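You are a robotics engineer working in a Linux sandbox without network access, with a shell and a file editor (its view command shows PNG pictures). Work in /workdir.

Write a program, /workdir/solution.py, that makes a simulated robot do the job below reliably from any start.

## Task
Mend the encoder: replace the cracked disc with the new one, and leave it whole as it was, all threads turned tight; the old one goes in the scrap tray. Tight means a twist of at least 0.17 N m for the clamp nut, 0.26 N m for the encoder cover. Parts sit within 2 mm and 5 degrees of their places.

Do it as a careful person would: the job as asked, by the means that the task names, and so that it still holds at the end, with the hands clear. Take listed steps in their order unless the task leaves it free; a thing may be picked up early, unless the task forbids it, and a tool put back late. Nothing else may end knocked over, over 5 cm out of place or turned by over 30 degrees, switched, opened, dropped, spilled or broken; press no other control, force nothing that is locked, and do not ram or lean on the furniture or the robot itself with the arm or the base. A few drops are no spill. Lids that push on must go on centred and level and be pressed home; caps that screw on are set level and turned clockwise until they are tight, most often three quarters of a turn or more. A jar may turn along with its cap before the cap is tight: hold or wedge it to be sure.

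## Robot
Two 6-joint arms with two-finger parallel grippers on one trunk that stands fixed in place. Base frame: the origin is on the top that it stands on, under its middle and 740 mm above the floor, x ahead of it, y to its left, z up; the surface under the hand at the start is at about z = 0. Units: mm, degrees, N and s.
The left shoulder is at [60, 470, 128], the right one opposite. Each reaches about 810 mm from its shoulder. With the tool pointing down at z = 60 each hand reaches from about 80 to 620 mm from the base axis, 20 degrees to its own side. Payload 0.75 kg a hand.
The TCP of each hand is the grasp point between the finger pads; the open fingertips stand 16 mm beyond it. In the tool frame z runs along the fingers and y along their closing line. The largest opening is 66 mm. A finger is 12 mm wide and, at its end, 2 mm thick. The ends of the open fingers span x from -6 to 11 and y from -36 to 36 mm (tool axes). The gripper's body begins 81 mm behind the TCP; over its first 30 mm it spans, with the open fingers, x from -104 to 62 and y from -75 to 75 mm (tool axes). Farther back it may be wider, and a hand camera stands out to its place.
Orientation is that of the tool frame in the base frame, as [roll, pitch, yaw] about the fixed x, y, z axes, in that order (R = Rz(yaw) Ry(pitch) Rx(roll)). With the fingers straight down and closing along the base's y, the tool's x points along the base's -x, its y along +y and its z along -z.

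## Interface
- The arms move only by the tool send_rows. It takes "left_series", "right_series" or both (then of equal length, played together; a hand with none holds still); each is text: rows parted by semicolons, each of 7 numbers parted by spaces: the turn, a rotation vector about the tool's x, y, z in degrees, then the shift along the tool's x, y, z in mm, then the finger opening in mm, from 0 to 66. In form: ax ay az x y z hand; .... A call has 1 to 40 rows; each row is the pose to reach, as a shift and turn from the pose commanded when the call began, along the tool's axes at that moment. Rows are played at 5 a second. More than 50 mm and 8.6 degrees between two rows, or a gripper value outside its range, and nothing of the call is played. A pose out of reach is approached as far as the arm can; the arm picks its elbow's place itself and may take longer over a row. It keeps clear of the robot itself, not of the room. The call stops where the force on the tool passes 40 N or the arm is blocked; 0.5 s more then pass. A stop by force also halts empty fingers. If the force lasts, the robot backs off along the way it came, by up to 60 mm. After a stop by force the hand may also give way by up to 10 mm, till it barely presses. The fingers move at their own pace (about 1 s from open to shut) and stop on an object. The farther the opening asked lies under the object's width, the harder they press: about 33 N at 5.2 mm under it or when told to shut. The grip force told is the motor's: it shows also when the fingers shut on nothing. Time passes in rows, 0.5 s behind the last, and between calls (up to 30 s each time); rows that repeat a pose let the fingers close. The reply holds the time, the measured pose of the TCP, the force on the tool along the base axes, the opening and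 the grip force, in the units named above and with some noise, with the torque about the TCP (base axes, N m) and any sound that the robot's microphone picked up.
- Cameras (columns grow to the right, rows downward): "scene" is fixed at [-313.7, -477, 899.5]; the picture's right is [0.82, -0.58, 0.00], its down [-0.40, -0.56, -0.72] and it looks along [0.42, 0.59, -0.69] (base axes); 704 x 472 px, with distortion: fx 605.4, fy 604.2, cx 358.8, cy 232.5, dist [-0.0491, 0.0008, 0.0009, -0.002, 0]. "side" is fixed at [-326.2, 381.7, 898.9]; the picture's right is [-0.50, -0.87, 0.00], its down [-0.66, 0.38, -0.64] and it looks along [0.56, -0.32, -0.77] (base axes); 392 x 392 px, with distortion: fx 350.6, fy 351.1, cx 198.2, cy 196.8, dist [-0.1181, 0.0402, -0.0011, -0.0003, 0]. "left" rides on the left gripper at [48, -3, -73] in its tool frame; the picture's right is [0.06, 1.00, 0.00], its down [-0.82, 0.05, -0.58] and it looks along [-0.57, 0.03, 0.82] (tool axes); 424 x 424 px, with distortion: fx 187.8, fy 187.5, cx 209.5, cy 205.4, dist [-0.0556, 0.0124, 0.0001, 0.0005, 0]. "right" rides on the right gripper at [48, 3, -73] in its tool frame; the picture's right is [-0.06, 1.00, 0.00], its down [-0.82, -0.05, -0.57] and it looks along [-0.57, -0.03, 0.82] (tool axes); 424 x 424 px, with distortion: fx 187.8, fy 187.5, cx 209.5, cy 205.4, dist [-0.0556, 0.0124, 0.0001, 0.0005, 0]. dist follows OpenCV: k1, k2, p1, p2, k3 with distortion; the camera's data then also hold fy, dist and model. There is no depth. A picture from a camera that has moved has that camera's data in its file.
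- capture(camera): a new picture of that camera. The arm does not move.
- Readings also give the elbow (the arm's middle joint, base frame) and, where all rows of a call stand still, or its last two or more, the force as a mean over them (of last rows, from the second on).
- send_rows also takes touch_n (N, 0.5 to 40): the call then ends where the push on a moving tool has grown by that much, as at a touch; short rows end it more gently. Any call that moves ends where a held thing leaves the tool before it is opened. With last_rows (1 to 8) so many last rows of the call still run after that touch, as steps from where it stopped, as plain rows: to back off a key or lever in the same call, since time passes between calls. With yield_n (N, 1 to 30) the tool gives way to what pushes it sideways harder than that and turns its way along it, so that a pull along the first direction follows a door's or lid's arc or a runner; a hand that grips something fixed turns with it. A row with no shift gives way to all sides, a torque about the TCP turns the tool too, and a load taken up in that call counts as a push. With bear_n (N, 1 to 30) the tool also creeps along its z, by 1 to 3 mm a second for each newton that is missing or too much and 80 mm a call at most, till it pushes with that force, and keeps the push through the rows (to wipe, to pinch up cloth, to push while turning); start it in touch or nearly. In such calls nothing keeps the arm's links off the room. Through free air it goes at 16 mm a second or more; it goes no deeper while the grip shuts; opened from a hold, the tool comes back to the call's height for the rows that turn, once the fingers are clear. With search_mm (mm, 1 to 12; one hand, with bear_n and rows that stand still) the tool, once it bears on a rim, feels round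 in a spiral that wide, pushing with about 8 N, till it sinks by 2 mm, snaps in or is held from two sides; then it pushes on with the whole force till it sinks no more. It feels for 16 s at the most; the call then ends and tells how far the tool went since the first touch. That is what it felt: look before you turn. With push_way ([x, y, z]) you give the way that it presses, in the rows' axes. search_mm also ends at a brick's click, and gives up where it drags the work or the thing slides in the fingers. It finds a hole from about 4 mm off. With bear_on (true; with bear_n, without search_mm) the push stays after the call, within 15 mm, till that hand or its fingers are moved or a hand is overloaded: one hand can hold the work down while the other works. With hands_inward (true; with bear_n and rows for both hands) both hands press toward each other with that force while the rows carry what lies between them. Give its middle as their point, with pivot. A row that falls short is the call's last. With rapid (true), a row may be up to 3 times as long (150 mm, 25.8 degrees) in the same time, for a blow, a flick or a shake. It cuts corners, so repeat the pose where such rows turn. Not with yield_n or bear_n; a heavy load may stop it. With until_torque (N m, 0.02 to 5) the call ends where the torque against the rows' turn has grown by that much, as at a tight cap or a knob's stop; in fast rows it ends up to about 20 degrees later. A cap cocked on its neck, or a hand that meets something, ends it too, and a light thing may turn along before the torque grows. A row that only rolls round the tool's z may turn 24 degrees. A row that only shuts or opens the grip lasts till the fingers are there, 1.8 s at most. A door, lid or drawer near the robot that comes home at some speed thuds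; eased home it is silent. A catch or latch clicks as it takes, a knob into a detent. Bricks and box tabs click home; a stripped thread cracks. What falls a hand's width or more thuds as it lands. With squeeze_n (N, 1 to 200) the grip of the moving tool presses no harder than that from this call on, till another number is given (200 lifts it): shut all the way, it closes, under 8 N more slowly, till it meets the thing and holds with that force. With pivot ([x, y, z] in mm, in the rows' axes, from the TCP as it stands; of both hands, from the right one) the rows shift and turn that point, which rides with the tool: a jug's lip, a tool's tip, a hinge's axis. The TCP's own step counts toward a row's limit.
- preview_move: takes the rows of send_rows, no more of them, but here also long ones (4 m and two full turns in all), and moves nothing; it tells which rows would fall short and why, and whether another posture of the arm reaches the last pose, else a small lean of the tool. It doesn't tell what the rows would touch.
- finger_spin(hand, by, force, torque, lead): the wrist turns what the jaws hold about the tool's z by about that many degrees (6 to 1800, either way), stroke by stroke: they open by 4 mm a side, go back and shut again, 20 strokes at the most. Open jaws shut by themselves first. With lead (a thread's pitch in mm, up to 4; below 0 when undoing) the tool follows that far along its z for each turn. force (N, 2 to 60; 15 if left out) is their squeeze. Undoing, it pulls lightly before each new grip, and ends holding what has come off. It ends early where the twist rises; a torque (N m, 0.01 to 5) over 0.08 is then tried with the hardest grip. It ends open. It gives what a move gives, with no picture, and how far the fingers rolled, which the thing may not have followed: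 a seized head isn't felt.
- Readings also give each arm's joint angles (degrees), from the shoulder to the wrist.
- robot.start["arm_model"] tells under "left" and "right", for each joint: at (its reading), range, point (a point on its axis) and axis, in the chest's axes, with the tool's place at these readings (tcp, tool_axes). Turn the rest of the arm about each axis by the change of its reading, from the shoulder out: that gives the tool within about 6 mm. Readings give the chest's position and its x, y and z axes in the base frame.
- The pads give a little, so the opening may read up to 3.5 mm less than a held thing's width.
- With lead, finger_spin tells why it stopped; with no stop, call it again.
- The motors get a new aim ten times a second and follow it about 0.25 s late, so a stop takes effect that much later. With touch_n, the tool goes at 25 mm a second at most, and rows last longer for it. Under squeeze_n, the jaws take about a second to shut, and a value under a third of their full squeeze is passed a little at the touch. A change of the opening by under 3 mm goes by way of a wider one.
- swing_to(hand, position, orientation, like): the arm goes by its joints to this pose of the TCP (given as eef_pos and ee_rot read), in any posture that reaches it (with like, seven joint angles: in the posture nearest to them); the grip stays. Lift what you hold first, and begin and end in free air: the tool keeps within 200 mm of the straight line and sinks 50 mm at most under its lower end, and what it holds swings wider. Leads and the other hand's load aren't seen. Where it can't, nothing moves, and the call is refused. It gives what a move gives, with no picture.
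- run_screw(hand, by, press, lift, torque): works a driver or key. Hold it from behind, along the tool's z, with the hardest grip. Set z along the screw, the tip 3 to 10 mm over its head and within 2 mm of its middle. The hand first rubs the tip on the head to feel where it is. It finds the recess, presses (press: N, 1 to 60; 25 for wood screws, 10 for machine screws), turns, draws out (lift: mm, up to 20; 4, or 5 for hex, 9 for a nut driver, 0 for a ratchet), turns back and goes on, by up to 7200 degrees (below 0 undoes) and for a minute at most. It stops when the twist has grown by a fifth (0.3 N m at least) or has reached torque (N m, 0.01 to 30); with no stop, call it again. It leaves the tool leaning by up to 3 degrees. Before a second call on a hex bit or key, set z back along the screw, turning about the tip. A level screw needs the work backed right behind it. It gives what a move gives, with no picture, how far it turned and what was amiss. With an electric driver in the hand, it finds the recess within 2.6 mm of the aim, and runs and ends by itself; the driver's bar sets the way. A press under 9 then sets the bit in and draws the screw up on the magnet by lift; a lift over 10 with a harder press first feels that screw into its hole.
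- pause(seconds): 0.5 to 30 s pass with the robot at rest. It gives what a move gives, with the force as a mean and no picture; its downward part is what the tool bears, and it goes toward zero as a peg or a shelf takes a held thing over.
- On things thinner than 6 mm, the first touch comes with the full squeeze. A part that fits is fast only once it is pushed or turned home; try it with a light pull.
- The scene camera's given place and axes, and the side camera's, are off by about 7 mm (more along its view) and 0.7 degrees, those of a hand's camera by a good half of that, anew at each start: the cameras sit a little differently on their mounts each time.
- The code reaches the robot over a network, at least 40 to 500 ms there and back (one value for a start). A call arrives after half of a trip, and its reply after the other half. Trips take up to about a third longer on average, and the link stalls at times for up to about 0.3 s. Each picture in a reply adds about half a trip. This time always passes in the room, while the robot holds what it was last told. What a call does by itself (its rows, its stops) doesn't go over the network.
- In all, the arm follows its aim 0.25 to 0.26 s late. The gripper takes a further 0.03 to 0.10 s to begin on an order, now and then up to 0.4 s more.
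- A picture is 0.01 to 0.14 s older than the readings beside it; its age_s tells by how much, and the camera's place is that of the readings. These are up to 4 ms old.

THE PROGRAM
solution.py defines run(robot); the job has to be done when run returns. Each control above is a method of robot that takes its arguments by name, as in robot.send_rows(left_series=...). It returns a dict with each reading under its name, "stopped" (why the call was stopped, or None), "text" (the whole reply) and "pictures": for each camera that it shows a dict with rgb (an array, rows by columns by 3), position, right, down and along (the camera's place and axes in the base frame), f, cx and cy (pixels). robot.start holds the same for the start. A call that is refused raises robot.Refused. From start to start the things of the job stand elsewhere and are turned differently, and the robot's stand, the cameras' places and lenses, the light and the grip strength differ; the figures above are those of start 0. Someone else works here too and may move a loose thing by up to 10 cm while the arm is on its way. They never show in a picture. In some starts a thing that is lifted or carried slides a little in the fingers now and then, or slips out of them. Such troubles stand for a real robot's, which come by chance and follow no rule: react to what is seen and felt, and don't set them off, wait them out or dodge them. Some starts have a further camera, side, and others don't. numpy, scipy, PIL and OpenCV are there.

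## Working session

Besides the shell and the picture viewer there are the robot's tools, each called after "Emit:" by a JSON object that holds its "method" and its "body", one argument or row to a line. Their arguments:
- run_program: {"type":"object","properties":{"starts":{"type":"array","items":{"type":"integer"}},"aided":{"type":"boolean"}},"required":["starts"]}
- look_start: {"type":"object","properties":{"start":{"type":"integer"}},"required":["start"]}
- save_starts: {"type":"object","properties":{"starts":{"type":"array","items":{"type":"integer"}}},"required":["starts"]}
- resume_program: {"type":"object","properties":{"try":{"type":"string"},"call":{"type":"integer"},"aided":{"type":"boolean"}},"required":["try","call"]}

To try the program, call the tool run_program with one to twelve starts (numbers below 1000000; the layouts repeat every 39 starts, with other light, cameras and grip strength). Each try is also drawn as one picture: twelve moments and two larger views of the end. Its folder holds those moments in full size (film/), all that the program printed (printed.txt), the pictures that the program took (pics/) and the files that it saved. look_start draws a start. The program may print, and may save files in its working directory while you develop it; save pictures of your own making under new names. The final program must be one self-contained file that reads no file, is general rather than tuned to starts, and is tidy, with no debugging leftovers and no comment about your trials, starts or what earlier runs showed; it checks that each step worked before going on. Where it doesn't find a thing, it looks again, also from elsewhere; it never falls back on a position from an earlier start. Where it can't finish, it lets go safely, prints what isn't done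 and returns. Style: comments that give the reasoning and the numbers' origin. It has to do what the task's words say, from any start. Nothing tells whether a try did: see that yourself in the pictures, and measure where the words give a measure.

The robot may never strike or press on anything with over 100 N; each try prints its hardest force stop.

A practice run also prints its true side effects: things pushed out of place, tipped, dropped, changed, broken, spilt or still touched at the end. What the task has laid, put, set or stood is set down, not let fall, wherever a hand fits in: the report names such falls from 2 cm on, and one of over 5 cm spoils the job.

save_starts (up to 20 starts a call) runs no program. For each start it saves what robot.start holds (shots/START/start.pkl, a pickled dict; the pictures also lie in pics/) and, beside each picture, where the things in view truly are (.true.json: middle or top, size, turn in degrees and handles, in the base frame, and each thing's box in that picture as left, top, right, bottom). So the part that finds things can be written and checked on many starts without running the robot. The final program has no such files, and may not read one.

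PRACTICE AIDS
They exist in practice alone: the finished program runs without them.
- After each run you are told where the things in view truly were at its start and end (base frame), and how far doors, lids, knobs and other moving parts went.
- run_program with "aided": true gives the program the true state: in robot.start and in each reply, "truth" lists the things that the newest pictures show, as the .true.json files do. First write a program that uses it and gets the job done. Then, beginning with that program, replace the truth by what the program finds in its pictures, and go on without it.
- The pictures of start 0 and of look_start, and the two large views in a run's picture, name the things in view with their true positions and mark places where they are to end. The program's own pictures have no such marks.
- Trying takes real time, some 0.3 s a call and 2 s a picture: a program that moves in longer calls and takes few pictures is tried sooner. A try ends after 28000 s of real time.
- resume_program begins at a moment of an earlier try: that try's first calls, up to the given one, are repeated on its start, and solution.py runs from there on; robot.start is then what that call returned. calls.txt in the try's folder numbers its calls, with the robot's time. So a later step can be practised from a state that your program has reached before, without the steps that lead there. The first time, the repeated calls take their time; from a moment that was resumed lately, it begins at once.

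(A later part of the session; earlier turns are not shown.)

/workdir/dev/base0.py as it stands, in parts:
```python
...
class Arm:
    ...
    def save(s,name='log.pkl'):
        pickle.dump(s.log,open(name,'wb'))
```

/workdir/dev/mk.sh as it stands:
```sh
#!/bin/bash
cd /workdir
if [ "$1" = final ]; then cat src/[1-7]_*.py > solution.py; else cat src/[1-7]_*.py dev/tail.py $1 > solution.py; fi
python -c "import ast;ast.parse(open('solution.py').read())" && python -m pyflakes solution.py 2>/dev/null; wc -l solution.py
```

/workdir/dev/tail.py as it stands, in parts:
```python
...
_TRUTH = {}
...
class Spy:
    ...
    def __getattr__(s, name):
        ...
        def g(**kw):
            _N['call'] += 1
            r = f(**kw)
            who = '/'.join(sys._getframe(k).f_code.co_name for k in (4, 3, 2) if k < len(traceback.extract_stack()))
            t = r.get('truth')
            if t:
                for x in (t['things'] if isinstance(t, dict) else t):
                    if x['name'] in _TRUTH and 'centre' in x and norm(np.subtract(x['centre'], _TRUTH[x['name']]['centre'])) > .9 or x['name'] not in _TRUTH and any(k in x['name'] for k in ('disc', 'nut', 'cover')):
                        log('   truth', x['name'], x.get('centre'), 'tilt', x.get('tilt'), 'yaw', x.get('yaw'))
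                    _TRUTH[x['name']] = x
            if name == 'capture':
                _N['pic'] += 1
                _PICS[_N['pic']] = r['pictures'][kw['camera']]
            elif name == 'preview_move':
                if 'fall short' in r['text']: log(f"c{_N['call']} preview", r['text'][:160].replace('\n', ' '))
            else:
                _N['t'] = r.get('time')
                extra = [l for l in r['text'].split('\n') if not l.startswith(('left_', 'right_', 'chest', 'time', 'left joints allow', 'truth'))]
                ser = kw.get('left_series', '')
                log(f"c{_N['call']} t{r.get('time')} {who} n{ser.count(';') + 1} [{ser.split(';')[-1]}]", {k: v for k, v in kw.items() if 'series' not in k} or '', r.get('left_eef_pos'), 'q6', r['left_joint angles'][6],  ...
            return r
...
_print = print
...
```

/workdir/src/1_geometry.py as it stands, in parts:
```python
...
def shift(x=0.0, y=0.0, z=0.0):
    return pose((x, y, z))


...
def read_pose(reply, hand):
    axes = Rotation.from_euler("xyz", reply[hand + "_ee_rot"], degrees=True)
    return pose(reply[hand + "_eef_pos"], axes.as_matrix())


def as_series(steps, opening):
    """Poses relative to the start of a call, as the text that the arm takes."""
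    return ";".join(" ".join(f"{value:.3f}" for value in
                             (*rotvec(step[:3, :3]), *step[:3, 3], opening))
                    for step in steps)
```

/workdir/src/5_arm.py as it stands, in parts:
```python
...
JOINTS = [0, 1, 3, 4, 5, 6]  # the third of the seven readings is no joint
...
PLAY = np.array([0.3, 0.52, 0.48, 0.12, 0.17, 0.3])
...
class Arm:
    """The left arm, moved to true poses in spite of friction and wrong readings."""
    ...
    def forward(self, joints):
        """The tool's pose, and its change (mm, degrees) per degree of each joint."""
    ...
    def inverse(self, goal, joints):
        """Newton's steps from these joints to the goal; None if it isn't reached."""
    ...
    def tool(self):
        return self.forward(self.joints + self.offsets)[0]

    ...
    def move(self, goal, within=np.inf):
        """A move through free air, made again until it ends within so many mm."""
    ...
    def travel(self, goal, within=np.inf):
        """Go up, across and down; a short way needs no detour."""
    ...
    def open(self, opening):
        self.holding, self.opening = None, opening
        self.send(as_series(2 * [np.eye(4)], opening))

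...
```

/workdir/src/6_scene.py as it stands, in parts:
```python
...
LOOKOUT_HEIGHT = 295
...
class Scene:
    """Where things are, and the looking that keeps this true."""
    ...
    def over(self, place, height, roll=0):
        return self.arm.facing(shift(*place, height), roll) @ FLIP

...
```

```bash
cd /workdir && python - <<'EOF'
p='dev/tail.py'; s=open(p).read()
s=s.replace("""                    if x['name'] in _TRUTH and 'centre' in x and norm(np.subtract(x['centre'], _TRUTH[x['name']]['centre'])) > .9 or x['name'] not in _TRUTH and any(k in x['name'] for k in ('disc', 'nut', 'cover')):""",
"""                    if any(k in x['name'] for k in ('disc', 'clamp nut', 'encoder cover', 'scrap tray')) and 'centre' in x and (x['name'] not in _TRUTH or norm(np.subtract(x['centre'], _TRUTH[x['name']]['centre'])) > .9):""")
open(p,'w').write(s)
EOF
grep -v 'truth leaflet' runs/017_start0/log.txt | sed -n '58,175p' | sed -e 's/ 0\.000/ 0/g' | cut -c1-200
```

```text
   fit p9 fit_lying DISC m=0.19 at [139.71 101.12  -2.05] d [-4.29  9.12 -0.28] rot [-1.05 -0.39  0.  ] tilt 1.1
   fit p9 fit_lying DISC m=0.08 at [152.1  199.94  -1.52] d [ 0.1  -0.06  0.25] rot [-1.24  1.08 -0.  ] tilt 1.6
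   fit p9 fit_lying DISC m=0.11 at [216.64 135.52  -1.88] d [-7.36  1.52 -0.11] rot [ 0.06 -0.13 -0.  ] tilt 0.1
   fit p9 fit_lying DISC m=0.09 at [130.55 132.23  -2.08] d [ 8.55  2.23 -0.31] rot [-0.16 -0.2   0.  ] tilt 0.3
   fit p9 fit_lying DISC m=0.14 at [-63.78  19.12  -2.59] d [ 2.22  3.12 -0.83] rot [ 5.41 -4.27 -0.01] tilt 6.9
   offsets [-0.    0.45 -0.33  1.68 -0.48  2.73] stand [172.36 133.59  -1.77] leaflet (array([292.  , 164.  ,  -1.77]), np.float64(0.5)) tray [212. -98.] carrier [100. 312.] lying {'new disc': array([
=== fetch cover (call 30)
=== unscrew cover (call 30)
c31 t49.8 grip_fitted/open/send n2 [0.000 0 0 0 0 0 63.400]  [175.8, 141.0, 168.7] q6 -153.4 F [-0.5, 0.0, -1.1] Mz -0.04 w 66.0 0.1  
c32 t51.6 move/go/send n4 [-0.102 -0.430 -1.273 0.593 -2.448 26.412 63.400]  [177.8, 140.4, 146.3] q6 -152.7 F [0.3, -1.1, 1.7] Mz -0.01 w 66.0 0.1  
      move miss [-0.3  -2.13  0.65] tilt 0.02 within inf
   fit p10 see_encoder HOUS m=0.97 at [171.71 133.04  -1.3 ] d [-0.65 -0.55  0.47] rot [-0.2   0.2  -0.05] tilt 0.3
   fit p10 see_fitted COVER m=0.79 at [171.89 133.32  52.82] d [-0.    0.1   0.12] rot [ 0.13  0.18 -0.  ] tilt 0.4
      height cover 54.12
c34 t53.9 move/go/send n5 [-0.261 -0.197 1.503 -2.281 4.942 45.290 63.400]  [177.5, 141.1, 102.8] q6 -153.1 F [0.6, -0.2, 2.0] Mz 0.04 w 66.0 0.1  
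c35 t55.3 move/go/send n3 [-0.494 0.463 -0.489 3.788 4.285 -2.526 63.400]  [176.5, 139.4, 99.9] q6 -153.1 F [-2.0, 3.7, -1.0] Mz -0.01 w 66.0 0.1  
c36 t56.7 move/go/send n3 [-0.209 0.909 0.236 0.042 0.472 -7.185 63.400]  [176.2, 138.3, 101.4] q6 -152.7 F [0.9, 0.2, -2.2] Mz -0.03 w 66.0 0.0  
c37 t58.1 move/go/send n3 [-0.036 -0.424 0.154 -3.186 -3.143 2.727 63.400]  [175.7, 137.9, 102.6] q6 -153.1 F [0.0, -2.1, -0.4] Mz 0.04 w 66.0 0.0  
c38 t59.5 move/go/send n3 [0.097 -0.222 -0.812 1.966 -0.602 0.081 63.400]  [175.9, 138.1, 102.6] q6 -153.1 F [-0.3, -3.1, -0.7] Mz 0.0 w 66.0 0.1  
      move miss [-0.01  0.26 -0.02] tilt 0.15 within 0.5
   fit p11 see_encoder HOUS m=0.88 at [171.33 133.76  -0.89] d [-0.38  0.72  0.41] rot [-0.05  0.25 -0.03] tilt 0.3
   fit p11 see_fitted COVER m=0.67 at [171.47 133.97  52.91] d [-0.1   0.16 -0.31] rot [0.02 0.36 0.  ] tilt 0.6
      height cover 53.80
c40 t61.4 move/go/send n3 [0.266 -0.042 0.467 -1.413 -2.869 -1.108 63.400]  [175.9, 139.9, 102.6] q6 -153.0 F [0.6, -2.6, -0.6] Mz 0.04 w 66.0 0.1  
c41 t62.8 move/go/send n3 [-0.485 0.479 -0.003 3.350 3.984 -1.022 63.400]  [175.7, 139.0, 102.7] q6 -153.1 F [-1.2, 1.7, -1.7] Mz -0.03 w 66.0 0.0  
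      move miss [-0.12 -0.13 -0.03] tilt 0.14 within 0.5
   fit p12 see_encoder HOUS m=0.93 at [171.4  133.54  -0.77] d [ 0.07 -0.22  0.12] rot [-0.15  0.2  -0.04] tilt 0.3
   fit p12 see_fitted COVER m=0.68 at [171.54 133.8   52.97] d [-0.06  0.12 -0.06] rot [0.2  0.38 0.  ] tilt 0.6
      height cover 53.74
c43 t64.7 move/go/send n3 [0.342 -0.168 0.021 -2.878 -3.723 1.721 63.400]  [176.0, 139.5, 102.2] q6 -153.1 F [0.0, -2.7, -0.2] Mz 0.07 w 66.0 0.1  
c44 t66.1 move/go/send n3 [-0.386 0.292 -0.021 2.719 3.749 -3.490 63.400]  [175.4, 139.4, 102.4] q6 -152.9 F [-0.2, 0.5, -1.9] Mz 0.03 w 66.0 0.0  
c45 t67.5 move/go/send n3 [0.319 -0.151 0.610 -0.043 1.623 2.063 63.400]  [175.2, 138.4, 103.0] q6 -152.9 F [-0.4, 1.9, -1.1] Mz -0.02 w 66.0 0.0  
c46 t68.9 move/go/send n3 [0.239 -0.390 -0.345 1.360 -3.555 2.515 63.400]  [175.8, 138.6, 103.0] q6 -153.3 F [-1.1, 4.2, -0.6] Mz 0.04 w 66.0 0.1  
      move miss [ 0.11  0.06 -0.25] tilt 0.21 within 0.5
   fit p13 see_encoder HOUS m=0.90 at [171.39 133.65  -0.94] d [-0.01  0.11 -0.16] rot [-0.11  0.25 -0.03] tilt 0.3
   fit p13 see_fitted COVER m=0.69 at [171.55 133.87  52.86] d [-0.07  0.11  0.06] rot [0.01 0.38 0.  ] tilt 0.6
      height cover 53.80
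c48 t70.8 move/go/send n3 [-0.057 -0.450 -0.944 -3.420 -2.540 2.500 63.400]  [176.7, 139.0, 102.9] q6 -152.8 F [0.0, -1.5, 0.7] Mz -0.06 w 66.0 0.2  
c49 t72.2 move/go/send n3 [0.063 -0.463 1.086 -2.197 3.307 2.096 63.400]  [175.6, 139.3, 101.8] q6 -153.1 F [0.0, -0.7, 1.6] Mz 0.03 w 66.0 0.1  
c50 t73.6 move/go/send n3 [-0.226 0.814 0.143 4.201 1.697 -5.339 63.400]  [175.2, 139.6, 102.1] q6 -153.4 F [-0.1, 2.0, -1.0] Mz 0.02 w 66.0 0.1  
c51 t75.0 move/go/send n3 [-0.013 0.455 -0.455 1.768 0.543 -0.291 63.400]  [175.6, 138.0, 103.0] q6 -153.4 F [-1.5, 3.1, -0.5] Mz -0.06 w 66.0 0.0  
c52 t76.4 move/go/send n3 [0.578 -0.811 -0.222 -5.222 -3.004 3.356 63.400]  [176.2, 139.4, 103.2] q6 -152.9 F [0.3, -0.9, 1.1] Mz -0.05 w 66.0 0.1  
      move miss [-0.13 -0.73 -0.55] tilt 0.28 within 0.5
   fit p14 see_encoder HOUS m=0.91 at [171.54 133.41  -0.83] d [ 0.14 -0.24  0.1 ] rot [-0.09  0.25 -0.03] tilt 0.3
   fit p14 see_fitted COVER m=0.73 at [171.65 133.71  52.86] d [-0.12  0.21 -0.11] rot [0.06 0.22 0.  ] tilt 0.5
      height cover 53.69
c54 t78.3 move/go/send n3 [-0.594 0.676 -0.082 1.534 -2.369 -2.891 63.400]  [176.1, 139.0, 102.8] q6 -152.9 F [1.7, -5.5, 0.1] Mz -0.01 w 66.0 0.0  
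      move miss [-0.12 -0.44 -0.17] tilt 0.14 within 0.5
c55 t80.1 grip/close_on/send n3 [0.000 0 0 0 0 0 0]  [176.9, 140.1, 102.6] q6 -153.1 F [-0.1, -4.3, -0.5] Mz 0.12 w 47.1 32.8  
   truth encoder cover [175.0, 140.0, 83.0] tilt 0 yaw -155.0
c56 t83.9 unscrew/roll/send n15 [0 0 -300.000 0 0 -1.250 0.0]  [177.4, 140.3, 103.7] q6 146.1 F [-1.4, -0.8, 0.7] Mz -0.1 w 47.1 32.4  
c57 t85.3 grip_fitted/open/send n2 [0.000 0 0 0 0 0 63.400]  [177.1, 139.8, 103.7] q6 146.5 F [0.7, -3.5, 0.5] Mz -0.07 w 63.0 0.1  
c58 t89.1 grip_fitted/roll/send n15 [0 0 299.629 0 0 -0.000 63.4]  [176.7, 140.4, 103.9] q6 -152.1 F [-1.1, 0.9, -0.5] Mz 0.1 w 63.0 0.3  
   fit p15 see_encoder HOUS m=0.93 at [171.39 133.67  -0.86] d [-0.15  0.26 -0.02] rot [-0.17  0.2  -0.02] tilt 0.3
   fit p15 see_fitted COVER m=0.71 at [171.45 134.    54.11] d [-0.13  0.17  0.02] rot [0.24 0.39 0.  ] tilt 0.6
      height cover 54.97
c60 t91.0 move/go/send n3 [0.190 0.214 1.697 2.585 4.720 0.896 63.400]  [177.5, 137.1, 104.8] q6 -153.3 F [-0.2, 4.5, -1.0] Mz 0.06 w 63.0 0.0  
c61 t92.4 move/go/send n3 [-0.102 -0.490 -0.722 -6.049 -1.704 -0.977 63.400]  [175.5, 139.0, 103.9] q6 -153.3 F [2.1, -2.9, -0.7] Mz -0.05 w 63.0 0.0  
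      move miss [-0.17  0.07 -0.01] tilt 0.27 within 0.5
   fit p16 see_encoder HOUS m=0.93 at [171.63 133.55  -0.91] d [ 0.24 -0.12 -0.05] rot [-0.1   0.24 -0.04] tilt 0.3
   fit p16 see_fitted COVER m=0.74 at [171.75 133.86  54.04] d [-0.11  0.21 -0.02] rot [0.1  0.26 0.  ] tilt 0.5
      height cover 54.94
c63 t94.3 move/go/send n3 [0.084 0.284 -0.761 2.096 -4.169 0.029 63.400]  [177.7, 139.2, 103.6] q6 -153.1 F [0.6, -1.7, -0.1] Mz -0.05 w 63.0 0.2  
c64 t95.8 move/go/send n3 [-0.235 -0.013 0.484 -0.788 4.501 -2.090 63.400]  [177.3, 139.4, 103.7] q6 -153.0 F [1.4, -0.8, -1.8] Mz -0.05 w 63.0 0.0  
c65 t97.2 move/go/send n3 [-0.200 0.176 0.730 0.988 2.095 -1.107 63.400]  [173.7, 138.9, 104.0] q6 -153.2 F [1.0, -0.6, -2.2] Mz 0.04 w 63.0 0.0  
c66 t98.6 move/go/send n3 [0.381 -0.279 -1.088 3.458 -3.160 4.925 63.400]  [175.9, 137.6, 104.2] q6 -153.2 F [-1.4, 2.5, 0.5] Mz -0.04 w 63.0 0.1  
c67 t100.0 move/go/send n3 [0.034 -0.554 -0.335 -1.713 -0.713 0.877 63.400]  [176.5, 138.4, 104.1] q6 -153.0 F [-0.1, 0.3, 0.4] Mz -0.06 w 63.0 0.0  
      move miss [ 0.62 -0.08 -0.31] tilt 0.25 within 0.5
   fit p17 see_encoder HOUS m=0.90 at [171.32 133.59  -0.82] d [-0.32  0.04  0.09] rot [-0.1   0.23 -0.04] tilt 0.3
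   fit p17 see_fitted COVER m=0.66 at [171.4  133.84  54.19] d [-0.14  0.16  0.07] rot [ 0.08  0.4  -0.  ] tilt 0.6
      height cover 55.01
c69 t101.9 move/go/send n3 [0.422 -0.371 0.588 -4.144 -3.627 0.645 63.400]  [176.7, 142.9, 101.9] q6 -153.3 F [-0.4, -4.4, 0.2] Mz 0.11 w 63.0 0.0  
c70 t103.3 move/go/send n3 [-0.405 0.572 -0.056 3.864 6.436 -0.950 63.400]  [176.1, 141.0, 102.1] q6 -153.1 F [-0.3, 1.7, -0.5] Mz -0.05 w 63.0 0.1  
c71 t104.7 move/go/send n3 [0.074 0.109 0.206 0.671 1.297 -1.907 63.400]  [175.9, 139.2, 104.0] q6 -153.0 F [-1.1, 3.2, -0.6] Mz -0.04 w 63.0 0.1  
c72 t106.1 move/go/send n3 [-0.321 0.144 0.541 0.095 1.170 0.260 63.400]  [175.9, 138.6, 104.3] q6 -153.1 F [-0.7, 3.5, -0.2] Mz 0.0 w 63.0 0.0  
      move miss [ 0.29 -0.07 -0.35] tilt 0.11 within 0.5
   fit p18 see_encoder HOUS m=0.91 at [171.38 133.68  -1.06] d [ 0.06  0.09 -0.24] rot [-0.11  0.23 -0.02] tilt 0.3
   fit p18 see_fitted COVER m=0.68 at [171.52 133.96  53.99] d [-0.08  0.17  0.04] rot [0.22 0.32 0.  ] tilt 0.6
      height cover 55.05
c74 t108.0 move/go/send n3 [0.193 0.093 -0.268 -2.206 -5.674 -0.654 63.400]  [176.2, 138.6, 104.3] q6 -153.6 F [1.5, -3.3, 1.1] Mz 0.01 w 63.0 0.1  
c75 t109.5 move/go/send n3 [0.127 -0.077 0.038 -1.856 2.884 0.946 63.400]  [175.9, 139.4, 102.8] q6 -153.3 F [1.7, -2.4, -0.2] Mz -0.05 w 63.0 0.1  
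c76 t110.9 move/go/send n3 [-0.519 0.552 -0.483 3.654 1.976 -5.305 63.400]  [175.0, 137.8, 105.3] q6 -152.8 F [0.3, 1.2, -2.2] Mz -0.04 w 63.0 0.0  
c77 t112.3 move/go/send n3 [0.516 -0.550 0.197 -2.092 -5.341 5.223 63.400]  [175.5, 137.9, 105.3] q6 -152.8 F [1.1, -3.0, 0.0] Mz -0.01 w 63.0 0.1  
c78 t113.7 move/go/send n3 [-0.064 -0.374 0.090 -0.878 -0.315 2.865 63.400]  [176.1, 138.4, 104.6] q6 -153.1 F [-1.1, -1.9, 0.4] Mz 0.03 w 63.0 0.0  
      move miss [ 0.55  0.13 -0.85] tilt 0.11 within 0.5
   fit p19 see_encoder HOUS m=0.89 at [171.49 133.47  -0.89] d [ 0.11 -0.21  0.17] rot [-0.1   0.26 -0.03] tilt 0.3
   fit p19 see_fitted COVER m=0.67 at [171.64 133.76  54.19] d [-0.1   0.19  0.04] rot [0.23 0.27 0.  ] tilt 0.5
      height cover 55.08
c80 t115.7 move/go/send n3 [0.083 0.136 -0.047 0.175 -1.867 -0.226 63.400]  [176.9, 139.3, 104.0] q6 -153.3 F [0.7, -3.5, 0.4] Mz 0.06 w 63.0 0.0  
c81 t117.1 move/go/send n3 [-0.094 -0.288 -0.098 0.520 5.204 0.204 63.400]  [176.8, 139.3, 103.9] q6 -153.2 F [0.2, 1.6, -0.2] Mz -0.04 w 63.0 0.1  
c82 t118.5 move/go/send n3 [-0.040 -0.003 0.046 0.339 1.347 -0.193 63.400]  [175.8, 139.2, 103.7] q6 -153.0 F [-0.5, 3.7, -0.3] Mz -0.04 w 63.0 0.0  
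c83 t119.9 move/go/send n3 [-0.022 -0.042 0.488 0.684 -0.155 -0.256 63.400]  [175.5, 139.5, 102.7] q6 -153.1 F [-1.4, 3.5, -0.9] Mz 0.02 w 63.0 0.0  
c84 t121.3 move/go/send n3 [-0.653 1.233 -0.425 2.495 -1.436 -6.498 63.400]  [174.9, 138.4, 103.7] q6 -153.3 F [0.3, -0.2, -2.1] Mz 0.02 w 63.0 0.1  
      move miss [-0.58  0.87  0.25] tilt 0.24 within 0.5
c85 t123.1 grip/close_on/send n3 [0.000 0 0 0 0 0 0]  [177.0, 140.0, 103.9] q6 -153.4 F [0.5, -0.9, 0.4] Mz 0.08 w 47.1 32.4  
   truth encoder cover [175.0, 140.0, 85.0] tilt 0 yaw 144.0
c86 t126.9 unscrew/roll/send n15 [0 0 -300.000 0 0 -1.250 0.0]  [177.7, 140.0, 104.9] q6 145.6 F [-1.4, 4.8, -0.5] Mz -0.16 w 47.1 32.8  
c87 t128.3 grip_fitted/open/send n2 [0.000 0 0 0 0 0 63.400]  [178.0, 138.5, 105.1] q6 146.3 F [1.2, 0.0, -2.3] Mz -0.04 w 63.0 0.1  
c88 t132.2 grip_fitted/roll/send n15 [0 0 299.286 0 0 -0.000 63.4]  [176.9, 137.8, 106.9] q6 -152.1 F [0.0, -1.7, -0.8] Mz 0.05 w 63.0 0.1  
   fit p20 see_encoder HOUS m=0.90 at [171.51 133.39  -0.83] d [ 0.02 -0.08  0.06] rot [-0.1   0.27 -0.04] tilt 0.3
   fit p20 see_fitted COVER m=0.66 at [171.66 133.71  55.46] d [-0.12  0.22 -0.04] rot [0.12 0.31 0.  ] tilt 0.6
      height cover 56.29
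c90 t134.1 move/go/send n3 [0.844 -0.895 1.686 -6.095 -1.173 3.773 63.400]  [175.6, 139.1, 105.6] q6 -153.4 F [1.3, -3.1, -0.5] Mz 0.07 w 63.0 0.2  
c91 t135.5 move/go/send n3 [-0.156 -0.192 -1.143 5.226 0.367 1.799 63.400]  [176.0, 138.1, 104.0] q6 -153.4 F [-2.0, 1.1, 0.3] Mz -0.02 w 63.0 0.1  
c92 t137.0 move/go/send n3 [-0.170 0.382 -0.379 -2.946 -2.546 -1.714 63.400]  [175.5, 138.8, 103.8] q6 -153.4 F [1.7, -5.2, -0.8] Mz -0.06 w 63.0 0.1  
c93 t138.4 move/go/send n3 [-0.101 0.649 0.190 2.155 3.005 -4.885 63.400]  [175.8, 139.6, 104.6] q6 -152.9 F [0.5, 0.0, -2.6] Mz -0.02 w 63.0 0.0  
c94 t139.8 move/go/send n3 [-0.138 0.585 0.816 1.647 1.516 -1.294 63.400]  [176.7, 137.9, 106.8] q6 -153.2 F [-0.2, -0.3, -2.0] Mz 0.09 w 63.0 0.0  
      move miss [ 1.03  0.02 -1.58] tilt 0.56 within 0.5
   fit p21 see_encoder HOUS m=0.92 at [171.53 133.66  -1.06] d [ 0.02  0.27 -0.23] rot [-0.12  0.22 -0.04] tilt 0.2
   fit p21 see_fitted COVER m=0.68 at [171.6 134.   55.2] d [-0.14  0.22 -0.03] rot [0.27 0.29 0.  ] tilt 0.5
      height cover 56.27
c96 t141.7 move/go/send n3 [1.042 -2.022 -0.550 -5.050 -6.251 11.019 63.400]  [176.3, 140.4, 105.2] q6 -153.3 F [0.6, -0.5, 0.8] Mz -0.04 w 63.0 0.1  
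c97 t143.1 move/go/send n3 [-0.649 0.818 -0.072 3.575 6.652 -3.484 63.400]  [175.6, 139.7, 104.6] q6 -152.7 F [-1.6, 4.8, -0.3] Mz 0.01 w 63.0 0.1  
c98 t144.5 move/go/send n3 [0.028 -0.145 0.419 0.915 -0.506 -0.353 63.400]  [176.0, 138.8, 104.5] q6 -152.7 F [-0.6, 4.6, -0.8] Mz 0.01 w 63.0 0.0  
      move miss [ 0.2  -0.03  0.47] tilt 0.09 within 0.5
   fit p22 see_encoder HOUS m=0.92 at [171.46 133.59  -1.  ] d [-0.07 -0.08  0.07] rot [-0.11  0.24 -0.02] tilt 0.3
   fit p22 see_fitted COVER m=0.71 at [171.59 133.81  55.22] d [-0.11  0.11 -0.05] rot [-0.08  0.33 -0.  ] tilt 0.6
      height cover 56.21
```

```bash
cd /workdir && grep -v 'truth leaflet' runs/017_start0/log.txt | sed -n '176,2000p' | grep -v 'move/go/send\|move miss\|see_encoder\|open/send\|grip_fitted/roll\|height' | sed -e 's/ 0\.000/ 0/g' | cut -c1-210 | awk '/see_fitted/{n++; if(n%5) next} {print}' | head -120
```

```text
c114 t164.7 grip/close_on/send n3 [0.000 0 0 0 0 0 0]  [176.3, 140.4, 104.1] q6 -153.4 F [-1.3, 5.9, 0.6] Mz -0.04 w 47.1 33.1  
   truth encoder cover [175.0, 140.0, 86.0] tilt 0 yaw 83.0
c115 t168.5 unscrew/roll/send n15 [0 0 -300.000 0 0 -1.250 0.0]  [177.8, 140.9, 105.2] q6 145.7 F [-1.5, 5.8, 3.0] Mz -0.11 w 47.1 33.2  
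c116 t170.3 unscrew/go/send n5 [0.492 0.657 -0.084 0.360 -1.029 -13.643 0]  [177.7, 140.9, 105.3] q6 146.2 F [0.7, -1.2, -21.3] Mz -0.04 w 47.1 32.8  
c117 t172.2 unscrew/go/send n5 [-0.965 -1.349 0.116 -3.436 3.224 16.895 0]  [177.7, 140.9, 105.2] q6 146.2 F [0.9, 0.7, 5.7] Mz -0.01 w 47.1 32.9  
   fit p27 see_fitted COVER m=0.70 at [171.39 133.84  56.83] d [-0.14  0.2   0.03] rot [0.16 0.37 0.  ] tilt 0.6
c145 t209.7 grip/close_on/send n3 [0.000 0 0 0 0 0 0]  [176.4, 140.6, 106.1] q6 -153.2 F [0.3, -3.6, 2.1] Mz 0.06 w 47.1 33.1  
   truth encoder cover [175.0, 140.0, 87.0] tilt 0 yaw 23.0
c146 t213.7 unscrew/roll/send n15 [0 0 -300.000 0 0 -1.250 0.0]  [177.4, 140.7, 107.0] q6 146.1 F [0.5, -0.2, 0.0] Mz -0.08 w 47.1 32.9  
   truth encoder cover [175.0, 141.0, 92.0] tilt 0 yaw 24.0
c147 t215.5 unscrew/go/send n5 [0.396 0.545 -0.060 2.221 -2.003 -11.407 0]  [177.3, 141.6, 112.0] q6 146.7 F [-0.6, -1.3, -5.2] Mz -0.02 w 47.1 33.0  
=== lift cover (call 147)
   truth encoder cover [175.0, 140.0, 105.0] tilt 0 yaw 24.0
c148 t217.3 lift/go/send n5 [0.028 -0.020 -0.089 -0.420 -0.353 -13.306 0]  [177.7, 140.7, 125.1] q6 146.7 F [0.1, -0.9, -4.6] Mz 0.02 w 47.1 33.2  
   truth encoder cover [174.0, 141.0, 153.0] tilt 0 yaw 24.0
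   fit p30 see_held COVER m=0.79 at [171.6  135.77 124.56] d [ 1.02  0.12 -0.58] rot [-0.25 -1.17  0.  ] tilt 1.6
      in hand [ 1.02  0.12 47.92] [-0.25  1.17  0.  ]
   truth encoder cover [175.0, 141.0, 154.0] tilt 0 yaw 24.0
=== set_down cover [ 24.   168.    -1.77] 0 (call 151)
   truth encoder cover [175.0, 143.0, 156.0] tilt 0 yaw -125.0
c152 t222.3 travel/roll/send n8 [0 0 149.947 0 0 -0.000 0.0]  [178.3, 141.1, 176.1] q6 -2.1 F [-0.1, 2.6, -4.2] Mz 0.03 w 47.1 32.7  
   truth encoder cover [28.0, 171.0, 153.0] tilt 2 yaw -152.0
   truth encoder cover [27.0, 171.0, 74.0] tilt 2 yaw -151.0
   truth cracked disc [175.0, 140.0, 76.0] tilt 0 yaw -90.0
   fit p31 see_held COVER m=0.79 at [ 24.04 166.33  45.05] d [ 0.5  -0.01  0.16] rot [-0.09  1.15 -0.  ] tilt 1.0
      in hand [ 1.52  0.12 48.09] [-0.33  0.02  0.  ]
   truth encoder cover [26.0, 174.0, 50.0] tilt 1 yaw -151.0
   truth encoder cover [27.0, 174.0, 50.0] tilt 1 yaw -151.0
   truth encoder cover [28.0, 172.0, 52.0] tilt 1 yaw -151.0
   truth encoder cover [27.0, 171.0, 28.0] tilt 0 yaw -151.0
c159 t235.5 lower/go/send n16 [0.359 0.588 1.387 4.594 -5.633 40.851 0] {'touch_n': 8} [28.7, 168.2, 48.2] q6 -3.0 F [0.9, -2.1, 0.3] Mz -0.05 w 46.8 32.4 stopped in row 12 (left hand): the force on the tool ch
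   truth encoder cover [27.0, 172.0, 28.0] tilt 0 yaw -152.0
c160 t237.0 lower/go/send n7 [0.167 -0.056 -0.202 1.004 2.293 12.750 0] {'touch_n': 8} [28.7, 169.3, 48.1] q6 -3.7 F [-0.3, -0.4, -1.1] Mz 0.04 w 46.8 32.8 stopped in row 4 (left hand): the force on the tool ch
c162 t240.6 let_go/go/send n7 [-0.419 -1.634 -0.379 -4.355 2.557 -54.695 63.400]  [29.5, 167.9, 97.5] q6 -3.7 F [-1.4, 0.4, -3.9] Mz 0.02 w 63.0 0.0  
   fit p32 fit_lying COVER m=0.78 at [ 23.55 166.93  -0.8 ] d [-0.09 -1.67  0.26] rot [-0.38  0.02  0.  ] tilt 0.4
=== fetch clamp nut (call 163)
=== unscrew clamp nut (call 163)
c166 t247.0 travel/roll/send n8 [0 0 149.464 0 0 -0.000 40.4]  [32.4, 166.8, 177.1] q6 -152.4 F [-0.6, -0.8, 0.3] Mz 0.03 w 39.9 0.0  
   truth clamp nut [175.0, 140.0, 93.0] tilt 0 yaw -90.0
   fit p35 see_fitted NUT m=0.73 at [171.72 133.82  82.69] d [-0.19  0.25 -0.1 ] rot [-0.15 -0.11 -0.  ] tilt 0.3
c193 t282.8 grip/close_on/send n3 [0.000 0 0 0 0 0 0]  [176.6, 140.1, 102.2] q6 -153.2 F [-0.4, 0.2, 4.6] Mz 0.1 w 23.4 33.0  
   truth clamp nut [175.0, 140.0, 94.0] tilt 0 yaw -151.0
c194 t286.6 unscrew/roll/send n15 [0 0 -300.000 0 0 -1.042 0.0]  [177.6, 140.4, 103.1] q6 145.9 F [-1.2, 2.5, 6.6] Mz -0.12 w 23.4 33.2  
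   fit p40 see_fitted NUT m=0.67 at [171.62 134.15  84.13] d [-0.19  0.18 -0.07] rot [-0.08 -0.13 -0.  ] tilt 0.2
c220 t321.2 grip/close_on/send n3 [0.000 0 0 0 0 0 0]  [177.1, 139.9, 104.0] q6 -153.3 F [-0.3, 5.7, 0.9] Mz 0.06 w 23.7 32.9  
   truth clamp nut [175.0, 140.0, 96.0] tilt 0 yaw 148.0
c221 t325.1 unscrew/roll/send n15 [0 0 -300.000 0 0 -1.042 0.0]  [177.4, 140.0, 105.0] q6 145.8 F [0.8, 4.1, -1.8] Mz -0.11 w 23.7 33.0  
   fit p45 see_fitted NUT m=0.77 at [171.83 134.01  84.82] d [-0.16  0.27 -0.04] rot [-0.17 -0.07  0.  ] tilt 0.4
c240 t351.0 grip/close_on/send n3 [0.000 0 0 0 0 0 0]  [176.5, 140.3, 103.8] q6 -153.2 F [0.9, -4.1, 1.1] Mz 0.01 w 23.4 33.5  
   truth clamp nut [175.0, 140.0, 97.0] tilt 0 yaw 88.0
c241 t354.8 unscrew/roll/send n15 [0 0 -300.000 0 0 -1.042 0.0]  [177.6, 140.7, 104.9] q6 146.0 F [1.3, -1.5, 2.0] Mz -0.08 w 23.4 33.2  
   fit p50 see_fitted NUT m=0.72 at [171.69 134.05  85.94] d [-0.19  0.25 -0.04] rot [-0.11 -0.04  0.  ] tilt 0.3
c271 t395.3 grip/close_on/send n3 [0.000 0 0 0 0 0 0]  [176.7, 139.9, 106.8] q6 -153.3 F [0.0, 2.7, 3.3] Mz 0.01 w 23.4 33.1  
   truth clamp nut [175.0, 140.0, 98.0] tilt 0 yaw 26.0
c272 t399.1 unscrew/roll/send n15 [0 0 -300.000 0 0 -1.042 0.0]  [177.3, 140.3, 107.5] q6 146.1 F [-1.0, 6.2, 1.2] Mz -0.06 w 23.4 33.5  
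   fit p55 see_fitted NUT m=0.71 at [171.62 134.44  86.8 ] d [-0.27  0.25  0.  ] rot [-0.08 -0.16 -0.  ] tilt 0.2
c292 t425.5 grip/close_on/send n3 [0.000 0 0 0 0 0 0]  [177.0, 139.7, 107.6] q6 -153.1 F [1.6, 0.7, 0.4] Mz 0.03 w 24.0 33.0  
   truth clamp nut [175.0, 140.0, 99.0] tilt 0 yaw -36.0
c293 t429.3 unscrew/roll/send n15 [0 0 -300.000 0 0 -1.042 0.0]  [177.3, 139.9, 108.4] q6 146.2 F [1.4, 2.0, -4.4] Mz -0.09 w 24.0 32.8  
   fit p60 see_fitted NUT m=0.67 at [171.54 134.03  87.69] d [-0.21  0.22 -0.17] rot [-0.07 -0.04 -0.  ] tilt 0.3
c321 t467.1 grip/close_on/send n3 [0.000 0 0 0 0 0 0]  [176.7, 139.9, 107.8] q6 -153.1 F [1.0, -0.5, 0.5] Mz -0.04 w 23.4 33.2  
   truth clamp nut [175.0, 140.0, 100.0] tilt 0 yaw -97.0
c322 t470.9 unscrew/roll/send n15 [0 0 -300.000 0 0 -1.042 0.0]  [177.5, 140.2, 108.8] q6 146.3 F [0.9, 1.4, -1.5] Mz -0.08 w 23.4 32.5  
   fit p65 see_fitted NUT m=0.70 at [171.73 134.08  88.86] d [-0.21  0.3  -0.02] rot [-0.18 -0.04 -0.  ] tilt 0.4
c355 t516.2 grip/close_on/send n3 [0.000 0 0 0 0 0 0]  [176.9, 140.0, 108.9] q6 -153.6 F [-2.7, 4.9, -0.7] Mz -0.04 w 23.4 32.9  
   truth clamp nut [175.0, 140.0, 101.0] tilt 0 yaw -157.0
c356 t520.0 unscrew/roll/send n15 [0 0 -300.000 0 0 -1.042 0.0]  [177.2, 140.0, 109.8] q6 145.8 F [-0.6, 3.9, -0.3] Mz -0.1 w 23.4 32.8  
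c357 t521.8 unscrew/go/send n5 [0.590 0.803 -0.089 0.207 -0.957 -14.768 0]  [177.2, 140.1, 109.9] q6 146.4 F [1.7, -2.4, -18.8] Mz -0.09 w 23.4 33.4  
c358 t523.6 unscrew/go/send n5 [-0.961 -1.353 0.094 -3.416 3.159 16.914 0]  [177.2, 140.1, 109.9] q6 146.4 F [0.4, -1.8, 6.1] Mz -0.01 w 23.4 32.6  
   fit p70 see_fitted NUT m=0.71 at [171.44 133.94  90.25] d [-0.22  0.23 -0.02] rot [-0.13 -0.1  -0.  ] tilt 0.3
c390 t567.1 grip/close_on/send n3 [0.000 0 0 0 0 0 0]  [177.0, 139.9, 109.8] q6 -153.0 F [2.3, -1.7, 0.4] Mz -0.02 w 23.7 33.0  
c391 t570.9 unscrew/roll/send n15 [0 0 -300.000 0 0 -1.042 0.0]  [176.9, 140.2, 110.5] q6 146.5 F [2.8, -1.0, -2.8] Mz -0.08 w 23.7 33.0  
   truth clamp nut [172.0, 138.0, 110.0] tilt 0 yaw 142.0
c392 t572.7 unscrew/go/send n5 [0.346 0.491 -0.047 1.906 -1.633 -10.739 0]  [174.6, 138.4, 119.2] q6 147.0 F [0.6, -1.3, -3.5] Mz -0.08 w 23.7 33.7  
=== lift clamp nut (call 392)
   truth clamp nut [172.0, 137.0, 128.0] tilt 0 yaw 143.0
c393 t574.7 lift/go/send n6 [0.150 0.164 -0.238 0.598 -1.869 -19.062 0]  [175.0, 137.5, 137.4] q6 147.4 F [0.3, 0.2, -2.9] Mz -0.06 w 23.7 33.0  
   truth clamp nut [172.0, 137.0, 165.0] tilt 0 yaw 142.0
   fit p72 see_held NUT m=0.81 at [169.71 131.59 154.75] d [ 0.52 -0.02 -0.07] rot [0.07 1.44 0.  ] tilt 1.9
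      in hand [ 0.52 -0.02 18.43] [ 0.07 -1.44  0.  ]
=== set_down clamp nut [172.   258.    -1.77] 0 (call 396)
   truth clamp nut [173.0, 137.0, 166.0] tilt 1 yaw -7.0
c397 t579.6 travel/roll/send n8 [0 0 150.093 0 0 -0.000 0.0]  [175.4, 135.9, 175.0] q6 -1.8 F [0.4, -1.3, -1.2] Mz 0.04 w 23.7 32.8  
   truth clamp nut [172.0, 266.0, 162.0] tilt 2 yaw 1.0
   truth clamp nut [173.0, 263.0, 55.0] tilt 1 yaw 2.0
   fit p73 see_held NUT m=0.95 at [172.95 256.2   44.8 ] d [-0.35 -0.06  0.09] rot [ 0.12 -1.66  0.  ] tilt 1.8
      in hand [ 0.17 -0.08 18.53] [ 0.18  0.23 -0.  ]
   truth clamp nut [172.0, 265.0, 33.0] tilt 0 yaw 2.0
   truth clamp nut [171.0, 265.0, 10.0] tilt 1 yaw 2.0
c402 t589.5 lower/go/send n16 [0.373 0.232 0.661 0.184 -2.292 37.556 0] {'touch_n': 8} [173.1, 264.4, 18.9] q6 -2.3 F [1.5, -1.5, 2.3] Mz 0.0 w 23.7 33.0 stopped in row 10 (left hand): the force on the tool cha
   truth clamp nut [170.0, 265.0, 10.0] tilt 1 yaw 2.0
c403 t591.1 lower/go/send n8 [0.149 -0.138 -0.428 -2.243 1.783 13.217 0] {'touch_n': 8} [172.4, 264.7, 18.7] q6 -2.7 F [-0.3, -1.3, 1.1] Mz 0.05 w 23.7 32.2 stopped in row 4 (left hand): the force on the tool c
   truth clamp nut [170.0, 266.0, 10.0] tilt 0 yaw 2.0
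c405 t594.8 let_go/go/send n7 [-0.298 -1.642 0.202 -5.607 0.948 -53.012 40.400]  [172.9, 264.7, 68.0] q6 -2.9 F [0.1, -0.6, -2.3] Mz 0.0 w 40.8 0.0  
   fit p74 fit_lying NUT m=0.71 at [169.03 260.21   1.64] d [-0.93 -0.05  2.21] rot [ 0.2  -0.09  0.  ] tilt 0.2
=== scrap old disc (call 406)
=== fetch old disc (call 406)
   fit p78 see_fitted DISC m=0.58 at [173.19 133.61  68.09] d [0.03 0.04 0.  ] rot [0.02 0.29 0.  ] tilt 0.2
c437 t637.6 grip/close_on/send n3 [0.000 0 0 0 0 0 0]  [178.7, 135.8, 89.9] q6 -2.3 F [0.7, -1.4, 6.0] Mz 0.06 w 20.7 33.0  
=== lift old disc (call 437)
   truth cracked disc [174.0, 140.0, 115.0] tilt 0 yaw -89.0
c438 t640.4 lift/go/send n10 [-0.082 -1.703 -0.183 -2.884 1.376 -48.635 0]  [178.0, 135.8, 129.1] q6 -2.5 F [-0.2, -0.1, -3.5] Mz 0.03 w 20.7 32.5  
   truth cracked disc [174.0, 139.0, 158.0] tilt 0 yaw -90.0
   fit p80 see_held DISC m=0.48 at [172.68 132.74 150.01] d [ 1.55  0.08 -1.18] rot [-0.28  0.18  0.  ] tilt 0.4
>>> Trouble: the old disc doesn't show between the fingers
=== back_off (call 440)
   truth cracked disc [174.0, 140.0, 205.0] tilt 0 yaw -90.0
c441 t644.9 back_off/go/send n7 [-0.049 -0.411 -0.227 -1.038 1.472 -47.705 0]  [178.4, 135.5, 218.6] q6 -2.9 F [0.4, 0.2, -3.4] Mz 0.0 w 20.7 32.9  
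c442 t646.3 back_off/go/send n3 [0.000 -0.000 0 0 -0.000 -0.000 0]  [178.4, 135.4, 219.1] q6 -2.9 F [-0.6, -0.6, -2.3] Mz -0.02 w 20.7 32.3  
=== scrap old disc (call 442)
=== fetch old disc (call 442)
   truth cracked disc [192.0, -5.0, 163.0] tilt 0 yaw -93.0
   truth cracked disc [192.0, -6.0, 160.0] tilt 0 yaw -93.0
>>> Traceback (most recent call last):
  File "solution.py", line 1390, in run
    _run(Spy(robot))
    ~~~~^^^^^^^^^^^^
  File "solution.py", line 1291, in run
    if not job.attempt(*step):
           ~~~~~~~~~~~^^^^^^^
```

```bash
cd /workdir && cat > dev/x1.py <<'EOF'

def run(robot):
    arm = Arm(robot); scene = Scene(arm)
    arm.move(shift(z=max(0, LOOKOUT_HEIGHT - arm.tool[2, 3])) @ arm.tool)
    out = []
    rng = np.random.default_rng(0)
    for place in ((175, 140), (150, 330)):
        arm.travel(scene.over(place, 170, -100))
        q0 = arm.joints.copy(); cmd = arm.joints + arm.slack
        T0 = arm.forward(q0)[0]
        variants = {'m1x12': [(a, 1) for a in np.linspace(2.0, .6, 12)], 'm2x6': [(a, 2) for a in np.linspace(1.6, .6, 6)],
                    'm2x10': [(a, 2) for a in np.linspace(1.5, .5, 10)], 'm1x20': [(a, 1) for a in np.linspace(2.5, .5, 20)], 'm3x6': [(a, 3) for a in np.linspace(1.4, .6, 6)], 'none': [(0, 4)]}
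        for name, v in variants.items():
            res = []
            for k in range(8):
                goal = shift(*rng.uniform(-4, 4, 3)) @ T0
                qg = arm.inverse(goal, q0)
                cs = []
                for i, (a, m) in enumerate(v): cs += [qg + a * (-1) ** i * PLAY] * m
                cs += [qg] * 2
                back = inv(arm.forward(cmd)[0])
                r = robot.send_rows(left_series=as_series([back @ arm.forward(c)[0] for c in cs], 66)); cmd = qg
                T = read_pose(r, 'left'); q = arm.inverse(T, qg)
                res.append(np.r_[T[:3, 3] - goal[:3, 3], q - qg, r['left_contact_force']])
            res = np.array(res)
            _print(place, name, 'mean', res.mean(0)[:9], 'sd', res.std(0)[:9])
        arm.joints = q; arm.slack = np.zeros(6)
EOF
dev/mk.sh dev/x1.py
```

```text
1424 solution.py
```

Emit:
{"method": "run_program", "body": {
  "starts": [0],
  "aided": true
}}

```text
start 0: the program ran to its end; ended at 407 s after 103 calls; force stops 0; side effects: none; picture: runs/018_start0/film.png
truly, at the start (base frame, mm): new disc middle [169.0, 338.0, 8.0], turned -102.0 degrees; encoder cover middle [175.0, 140.0, 82.0], turned -90.0 degrees; encoder scrap top [215.0, -90.0, 4.0], turned -90.0 degrees; leaflet middle [388.0, 174.0, 133.0], turned -88.0 degrees; disc carrier middle [102.0, 316.0, 11.0], turned -82.0 degrees; card tray left back ear middle [234.0, -558.0, 2.0], turned to 0.0 degrees (shut 90.0, open 0.0); card tray left inner wall middle [145.0, -488.0, 2.0], turned to 0.0 degrees (shut 90.0, open 0.0); card tray left wall top middle [145.0, -520.0, 2.0], turned to 0.0 degrees (shut 90.0, open 0.0); leaflet middle [474.0, -680.0, 133.0], turned -90.0 degrees; card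 tray left outer wall middle [145.0, -552.0, 2.0], turned to 0.0 degrees (shut 90.0, open 0.0); card tray back wall middle [236.0, -680.0, 2.0], turned to 0.0 degrees (shut 90.0, open 0.0); card tray middle [145.0, -680.0, 2.0], turned -90.0 degrees; blue impeller middle [50.0, -320.0, 23.0], turned -79.0 degrees; red impeller middle [320.0, -770.0, 23.0], turned -90.0 degrees
truly, at the end (base frame, mm): new disc middle [169.0, 338.0, 8.0], turned -102.0 degrees; encoder cover middle [175.0, 140.0, 82.0], turned -90.0 degrees; encoder scrap top [215.0, -90.0, 4.0], turned -90.0 degrees; disc carrier middle [102.0, 316.0, 11.0], turned -82.0 degrees; leaflet middle [388.0, 174.0, 133.0], turned -88.0 degrees; card tray left back ear middle [234.0, -558.0, 2.0], turned to 0.0 degrees (shut 90.0, open 0.0); card tray left inner wall middle [145.0, -488.0, 2.0], turned to 0.0 degrees (shut 90.0, open 0.0); card tray left wall top middle [145.0, -520.0, 2.0], turned to 0.0 degrees (shut 90.0, open 0.0); leaflet middle [474.0, -680.0, 133.0], turned -90.0 degrees; card tray left outer wall middle [145.0, -552.0, 2.0], turned to 0.0 degrees (shut 90.0, open 0.0); card tray back wall middle [236.0, -680.0, 2.0], turned to 0.0 degrees (shut 90.0, open 0.0); card tray middle [145.0, -680.0, 2.0], turned -90.0 degrees; blue plug middle [80.0, 708.0, 7.0], turned 1.0 degrees; blue impeller middle [50.0, -320.0, 23.0], turned -79.0 degrees; red impeller middle [320.0, -770.0, 23.0], turned -90.0 degrees
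truly, parts that move: card tray left back ear turns from 90 (shut) to 0 (open) degrees: 0 at the start, 0 to 0 on the way, 0 at the end; card tray left inner wall turns from 90 (shut) to 0 (open) degrees: 0 at the start, 0 to 0 on the way, 0 at the end; card tray left wall top turns from 90 (shut) to 0 (open) degrees: 0 at the start, 0 to 0 on the way, 0 at the end; card tray left outer wall turns from 90 (shut) to 0 (open) degrees: 0 at the start, 0 to 0 on the way, 0 at the end; card tray back wall turns from 90 (shut) to 0 (open) degrees: 0 at the start, 0 to 0 on the way, 0 at the end
(175, 140) m1x12 mean [-1.    1.94 -3.28  0.1   0.09  0.53 -0.09 -0.06  0.02] sd [0.56 0.72 0.91 0.09 0.08 0.18 0.08 0.09 0.17]
(175, 140) m2x6 mean [-1.01  1.48 -3.63  0.15  0.23  0.44 -0.13 -0.03  0.11] sd [0.55 1.33 0.49 0.1  0.19 0.28 0.07 0.18 0.21]
(175, 140) m2x10 mean [-1.17  2.2  -3.42  0.12  0.07  0.59 -0.09 -0.05  0.04] sd [0.61 1.12 0.52 0.11 0.19 0.23 0.06 0.15 0.12]
(175, 140) m1x20 mean [-0.8   1.72 -3.15  0.1   0.09  0.51 -0.13 -0.1   0.02] sd [0.75 0.53 0.57 0.12 0.1  0.08 0.09 0.15 0.19]
(175, 140) m3x6 mean [-0.85  2.3  -3.4   0.11  0.09  0.56 -0.18 -0.01  0.01] sd [0.79 0.88 0.83 0.14 0.17 0.11 0.08 0.14 0.12]
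(175, 140) none mean [-1.48  1.43 -3.56  0.27  0.14  0.53 -0.21 -0.14  0.03] sd [1.45 1.53 1.43 0.2  0.42 0.32 0.02 0.09 0.2 ]
(150, 330) m1x12 mean [ 0.43  0.01  1.49 -0.21 -0.24 -0.15  0.07  0.06  0.19] sd [0.92 0.66 0.95 0.33 0.1  0.17 0.11 0.15 0.31]
(150, 330) m2x6 mean [ 0.09  0.14  1.8  -0.08 -0.32 -0.17  0.02  0.15  0.24] sd [0.52 0.48 0.78 0.1  0.11 0.12 0.07 0.2  0.15]
(150, 330) m2x10 mean [ 0.06  0.54  1.1  -0.11 -0.32 -0.03 -0.01  0.09  0.32] sd [0.53 0.65 0.72 0.16 0.12 0.14 0.08 0.09 0.13]
(150, 330) m1x20 mean [ 0.27  0.58  1.13 -0.3  -0.28 -0.06  0.09  0.1  -0.02] sd [0.61 0.57 0.62 0.19 0.13 0.14 0.06 0.16 0.29]
(150, 330) m3x6 mean [-0.24  0.77  1.11 -0.08 -0.38 -0.    0.    0.14  0.32] sd [0.68 0.26 0.88 0.18 0.09 0.18 0.07 0.12 0.27]
(150, 330) none mean [ 0.32  0.95  1.19 -0.28 -0.34 -0.04  0.01  0.15  0.24] sd [0.87 0.91 1.65 0.28 0.15 0.31 0.03 0.18 0.25]
```

```bash
cd /workdir && cat > dev/x1.py <<'EOF'

def run(robot):
    arm = Arm(robot); scene = Scene(arm)
    arm.move(shift(z=max(0, LOOKOUT_HEIGHT - arm.tool[2, 3])) @ arm.tool)
    out = []
    arm.travel(scene.over((175, 140), 170, -100))
    q0 = arm.joints.copy(); cmd = arm.joints + arm.slack
    seq = list(np.arange(0, 3, .2)) + list(np.arange(3, -3, -.2)) + list(np.arange(-3, 3, .2)) + [3]*4 + [0]*4 + [-2]*3+[0]*3+[2]*3+[0]*3
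    for a in seq:
        qg = q0 + a * PLAY
        back = inv(arm.forward(cmd)[0])
        r = robot.send_rows(left_series=as_series([back @ arm.forward(qg)[0]] * 3, 66)); cmd = qg
        T = read_pose(r, 'left'); q = arm.inverse(T, qg)
        out.append(np.r_[a, (q - q0) / PLAY, (np.array(r['left_joint angles'])[JOINTS] - q0) / PLAY, r['left_contact_force'], r['left_moment']])
    np.save('out.npy', np.array(out))
EOF
dev/mk.sh dev/x1.py
```

```text
1412 solution.py
```

Emit:
{"method": "run_program", "body": {
  "starts": [0],
  "aided": true
}}

```text
start 0: the program ran to its end; ended at 144 s after 99 calls; force stops 0; side effects: none; picture: runs/019_start0/film.png
truly, at the start (base frame, mm): new disc middle [169.0, 338.0, 8.0], turned -102.0 degrees; encoder cover middle [175.0, 140.0, 82.0], turned -90.0 degrees; encoder scrap top [215.0, -90.0, 4.0], turned -90.0 degrees; leaflet middle [388.0, 174.0, 133.0], turned -88.0 degrees; disc carrier middle [102.0, 316.0, 11.0], turned -82.0 degrees; card tray left back ear middle [234.0, -558.0, 2.0], turned to 0.0 degrees (shut 90.0, open 0.0); card tray left inner wall middle [145.0, -488.0, 2.0], turned to 0.0 degrees (shut 90.0, open 0.0); card tray left wall top middle [145.0, -520.0, 2.0], turned to 0.0 degrees (shut 90.0, open 0.0); leaflet middle [474.0, -680.0, 133.0], turned -90.0 degrees; card tray left outer wall middle [145.0, -552.0, 2.0], turned to 0.0 degrees (shut 90.0, open 0.0); card tray back wall middle [236.0, -680.0, 2.0], turned to 0.0 degrees (shut 90.0, open 0.0); card tray middle [145.0, -680.0, 2.0], turned -90.0 degrees; blue impeller middle [50.0, -320.0, 23.0], turned -79.0 degrees; red impeller middle [320.0, -770.0, 23.0], turned -90.0 degrees
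truly, at the end (base frame, mm): new disc middle [169.0, 338.0, 8.0], turned -102.0 degrees; encoder cover middle [175.0, 140.0, 82.0], turned -90.0 degrees; encoder scrap top [215.0, -90.0, 4.0], turned -90.0 degrees; leaflet middle [388.0, 174.0, 133.0], turned -88.0 degrees; disc carrier middle [102.0, 316.0, 11.0], turned -82.0 degrees; scrap tray middle [215.0, -90.0, 12.0], turned -90.0 degrees; card tray left back ear middle [234.0, -558.0, 2.0], turned to 0.0 degrees (shut 90.0, open 0.0); card tray left inner wall middle [145.0, -488.0, 2.0], turned to 0.0 degrees (shut 90.0, open 0.0); card tray left wall top middle [145.0, -520.0, 2.0], turned to 0.0 degrees (shut 90.0, open 0.0); leaflet middle [474.0, -680.0, 133.0], turned -90.0 degrees; card tray left outer wall middle [145.0, -552.0, 2.0], turned to 0.0 degrees (shut 90.0, open 0.0); card tray back wall middle [236.0, -680.0, 2.0], turned to 0.0 degrees (shut 90.0, open 0.0); card tray middle [145.0, -680.0, 2.0], turned -90.0 degrees; blue impeller middle [50.0, -320.0, 23.0], turned -79.0 degrees; red impeller middle [320.0, -770.0, 23.0], turned -90.0 degrees
truly, parts that move: card tray left back ear turns from 90 (shut) to 0 (open) degrees: 0 at the start, 0 to 0 on the way, 0 at the end; card tray left inner wall turns from 90 (shut) to 0 (open) degrees: 0 at the start, 0 to 0 on the way, 0 at the end; card tray left wall top turns from 90 (shut) to 0 (open) degrees: 0 at the start, 0 to 0 on the way, 0 at the end; card tray left outer wall turns from 90 (shut) to 0 (open) degrees: 0 at the start, 0 to 0 on the way, 0 at the end; card tray back wall turns from 90 (shut) to 0 (open) degrees: 0 at the start, 0 to 0 on the way, 0 at the end
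```

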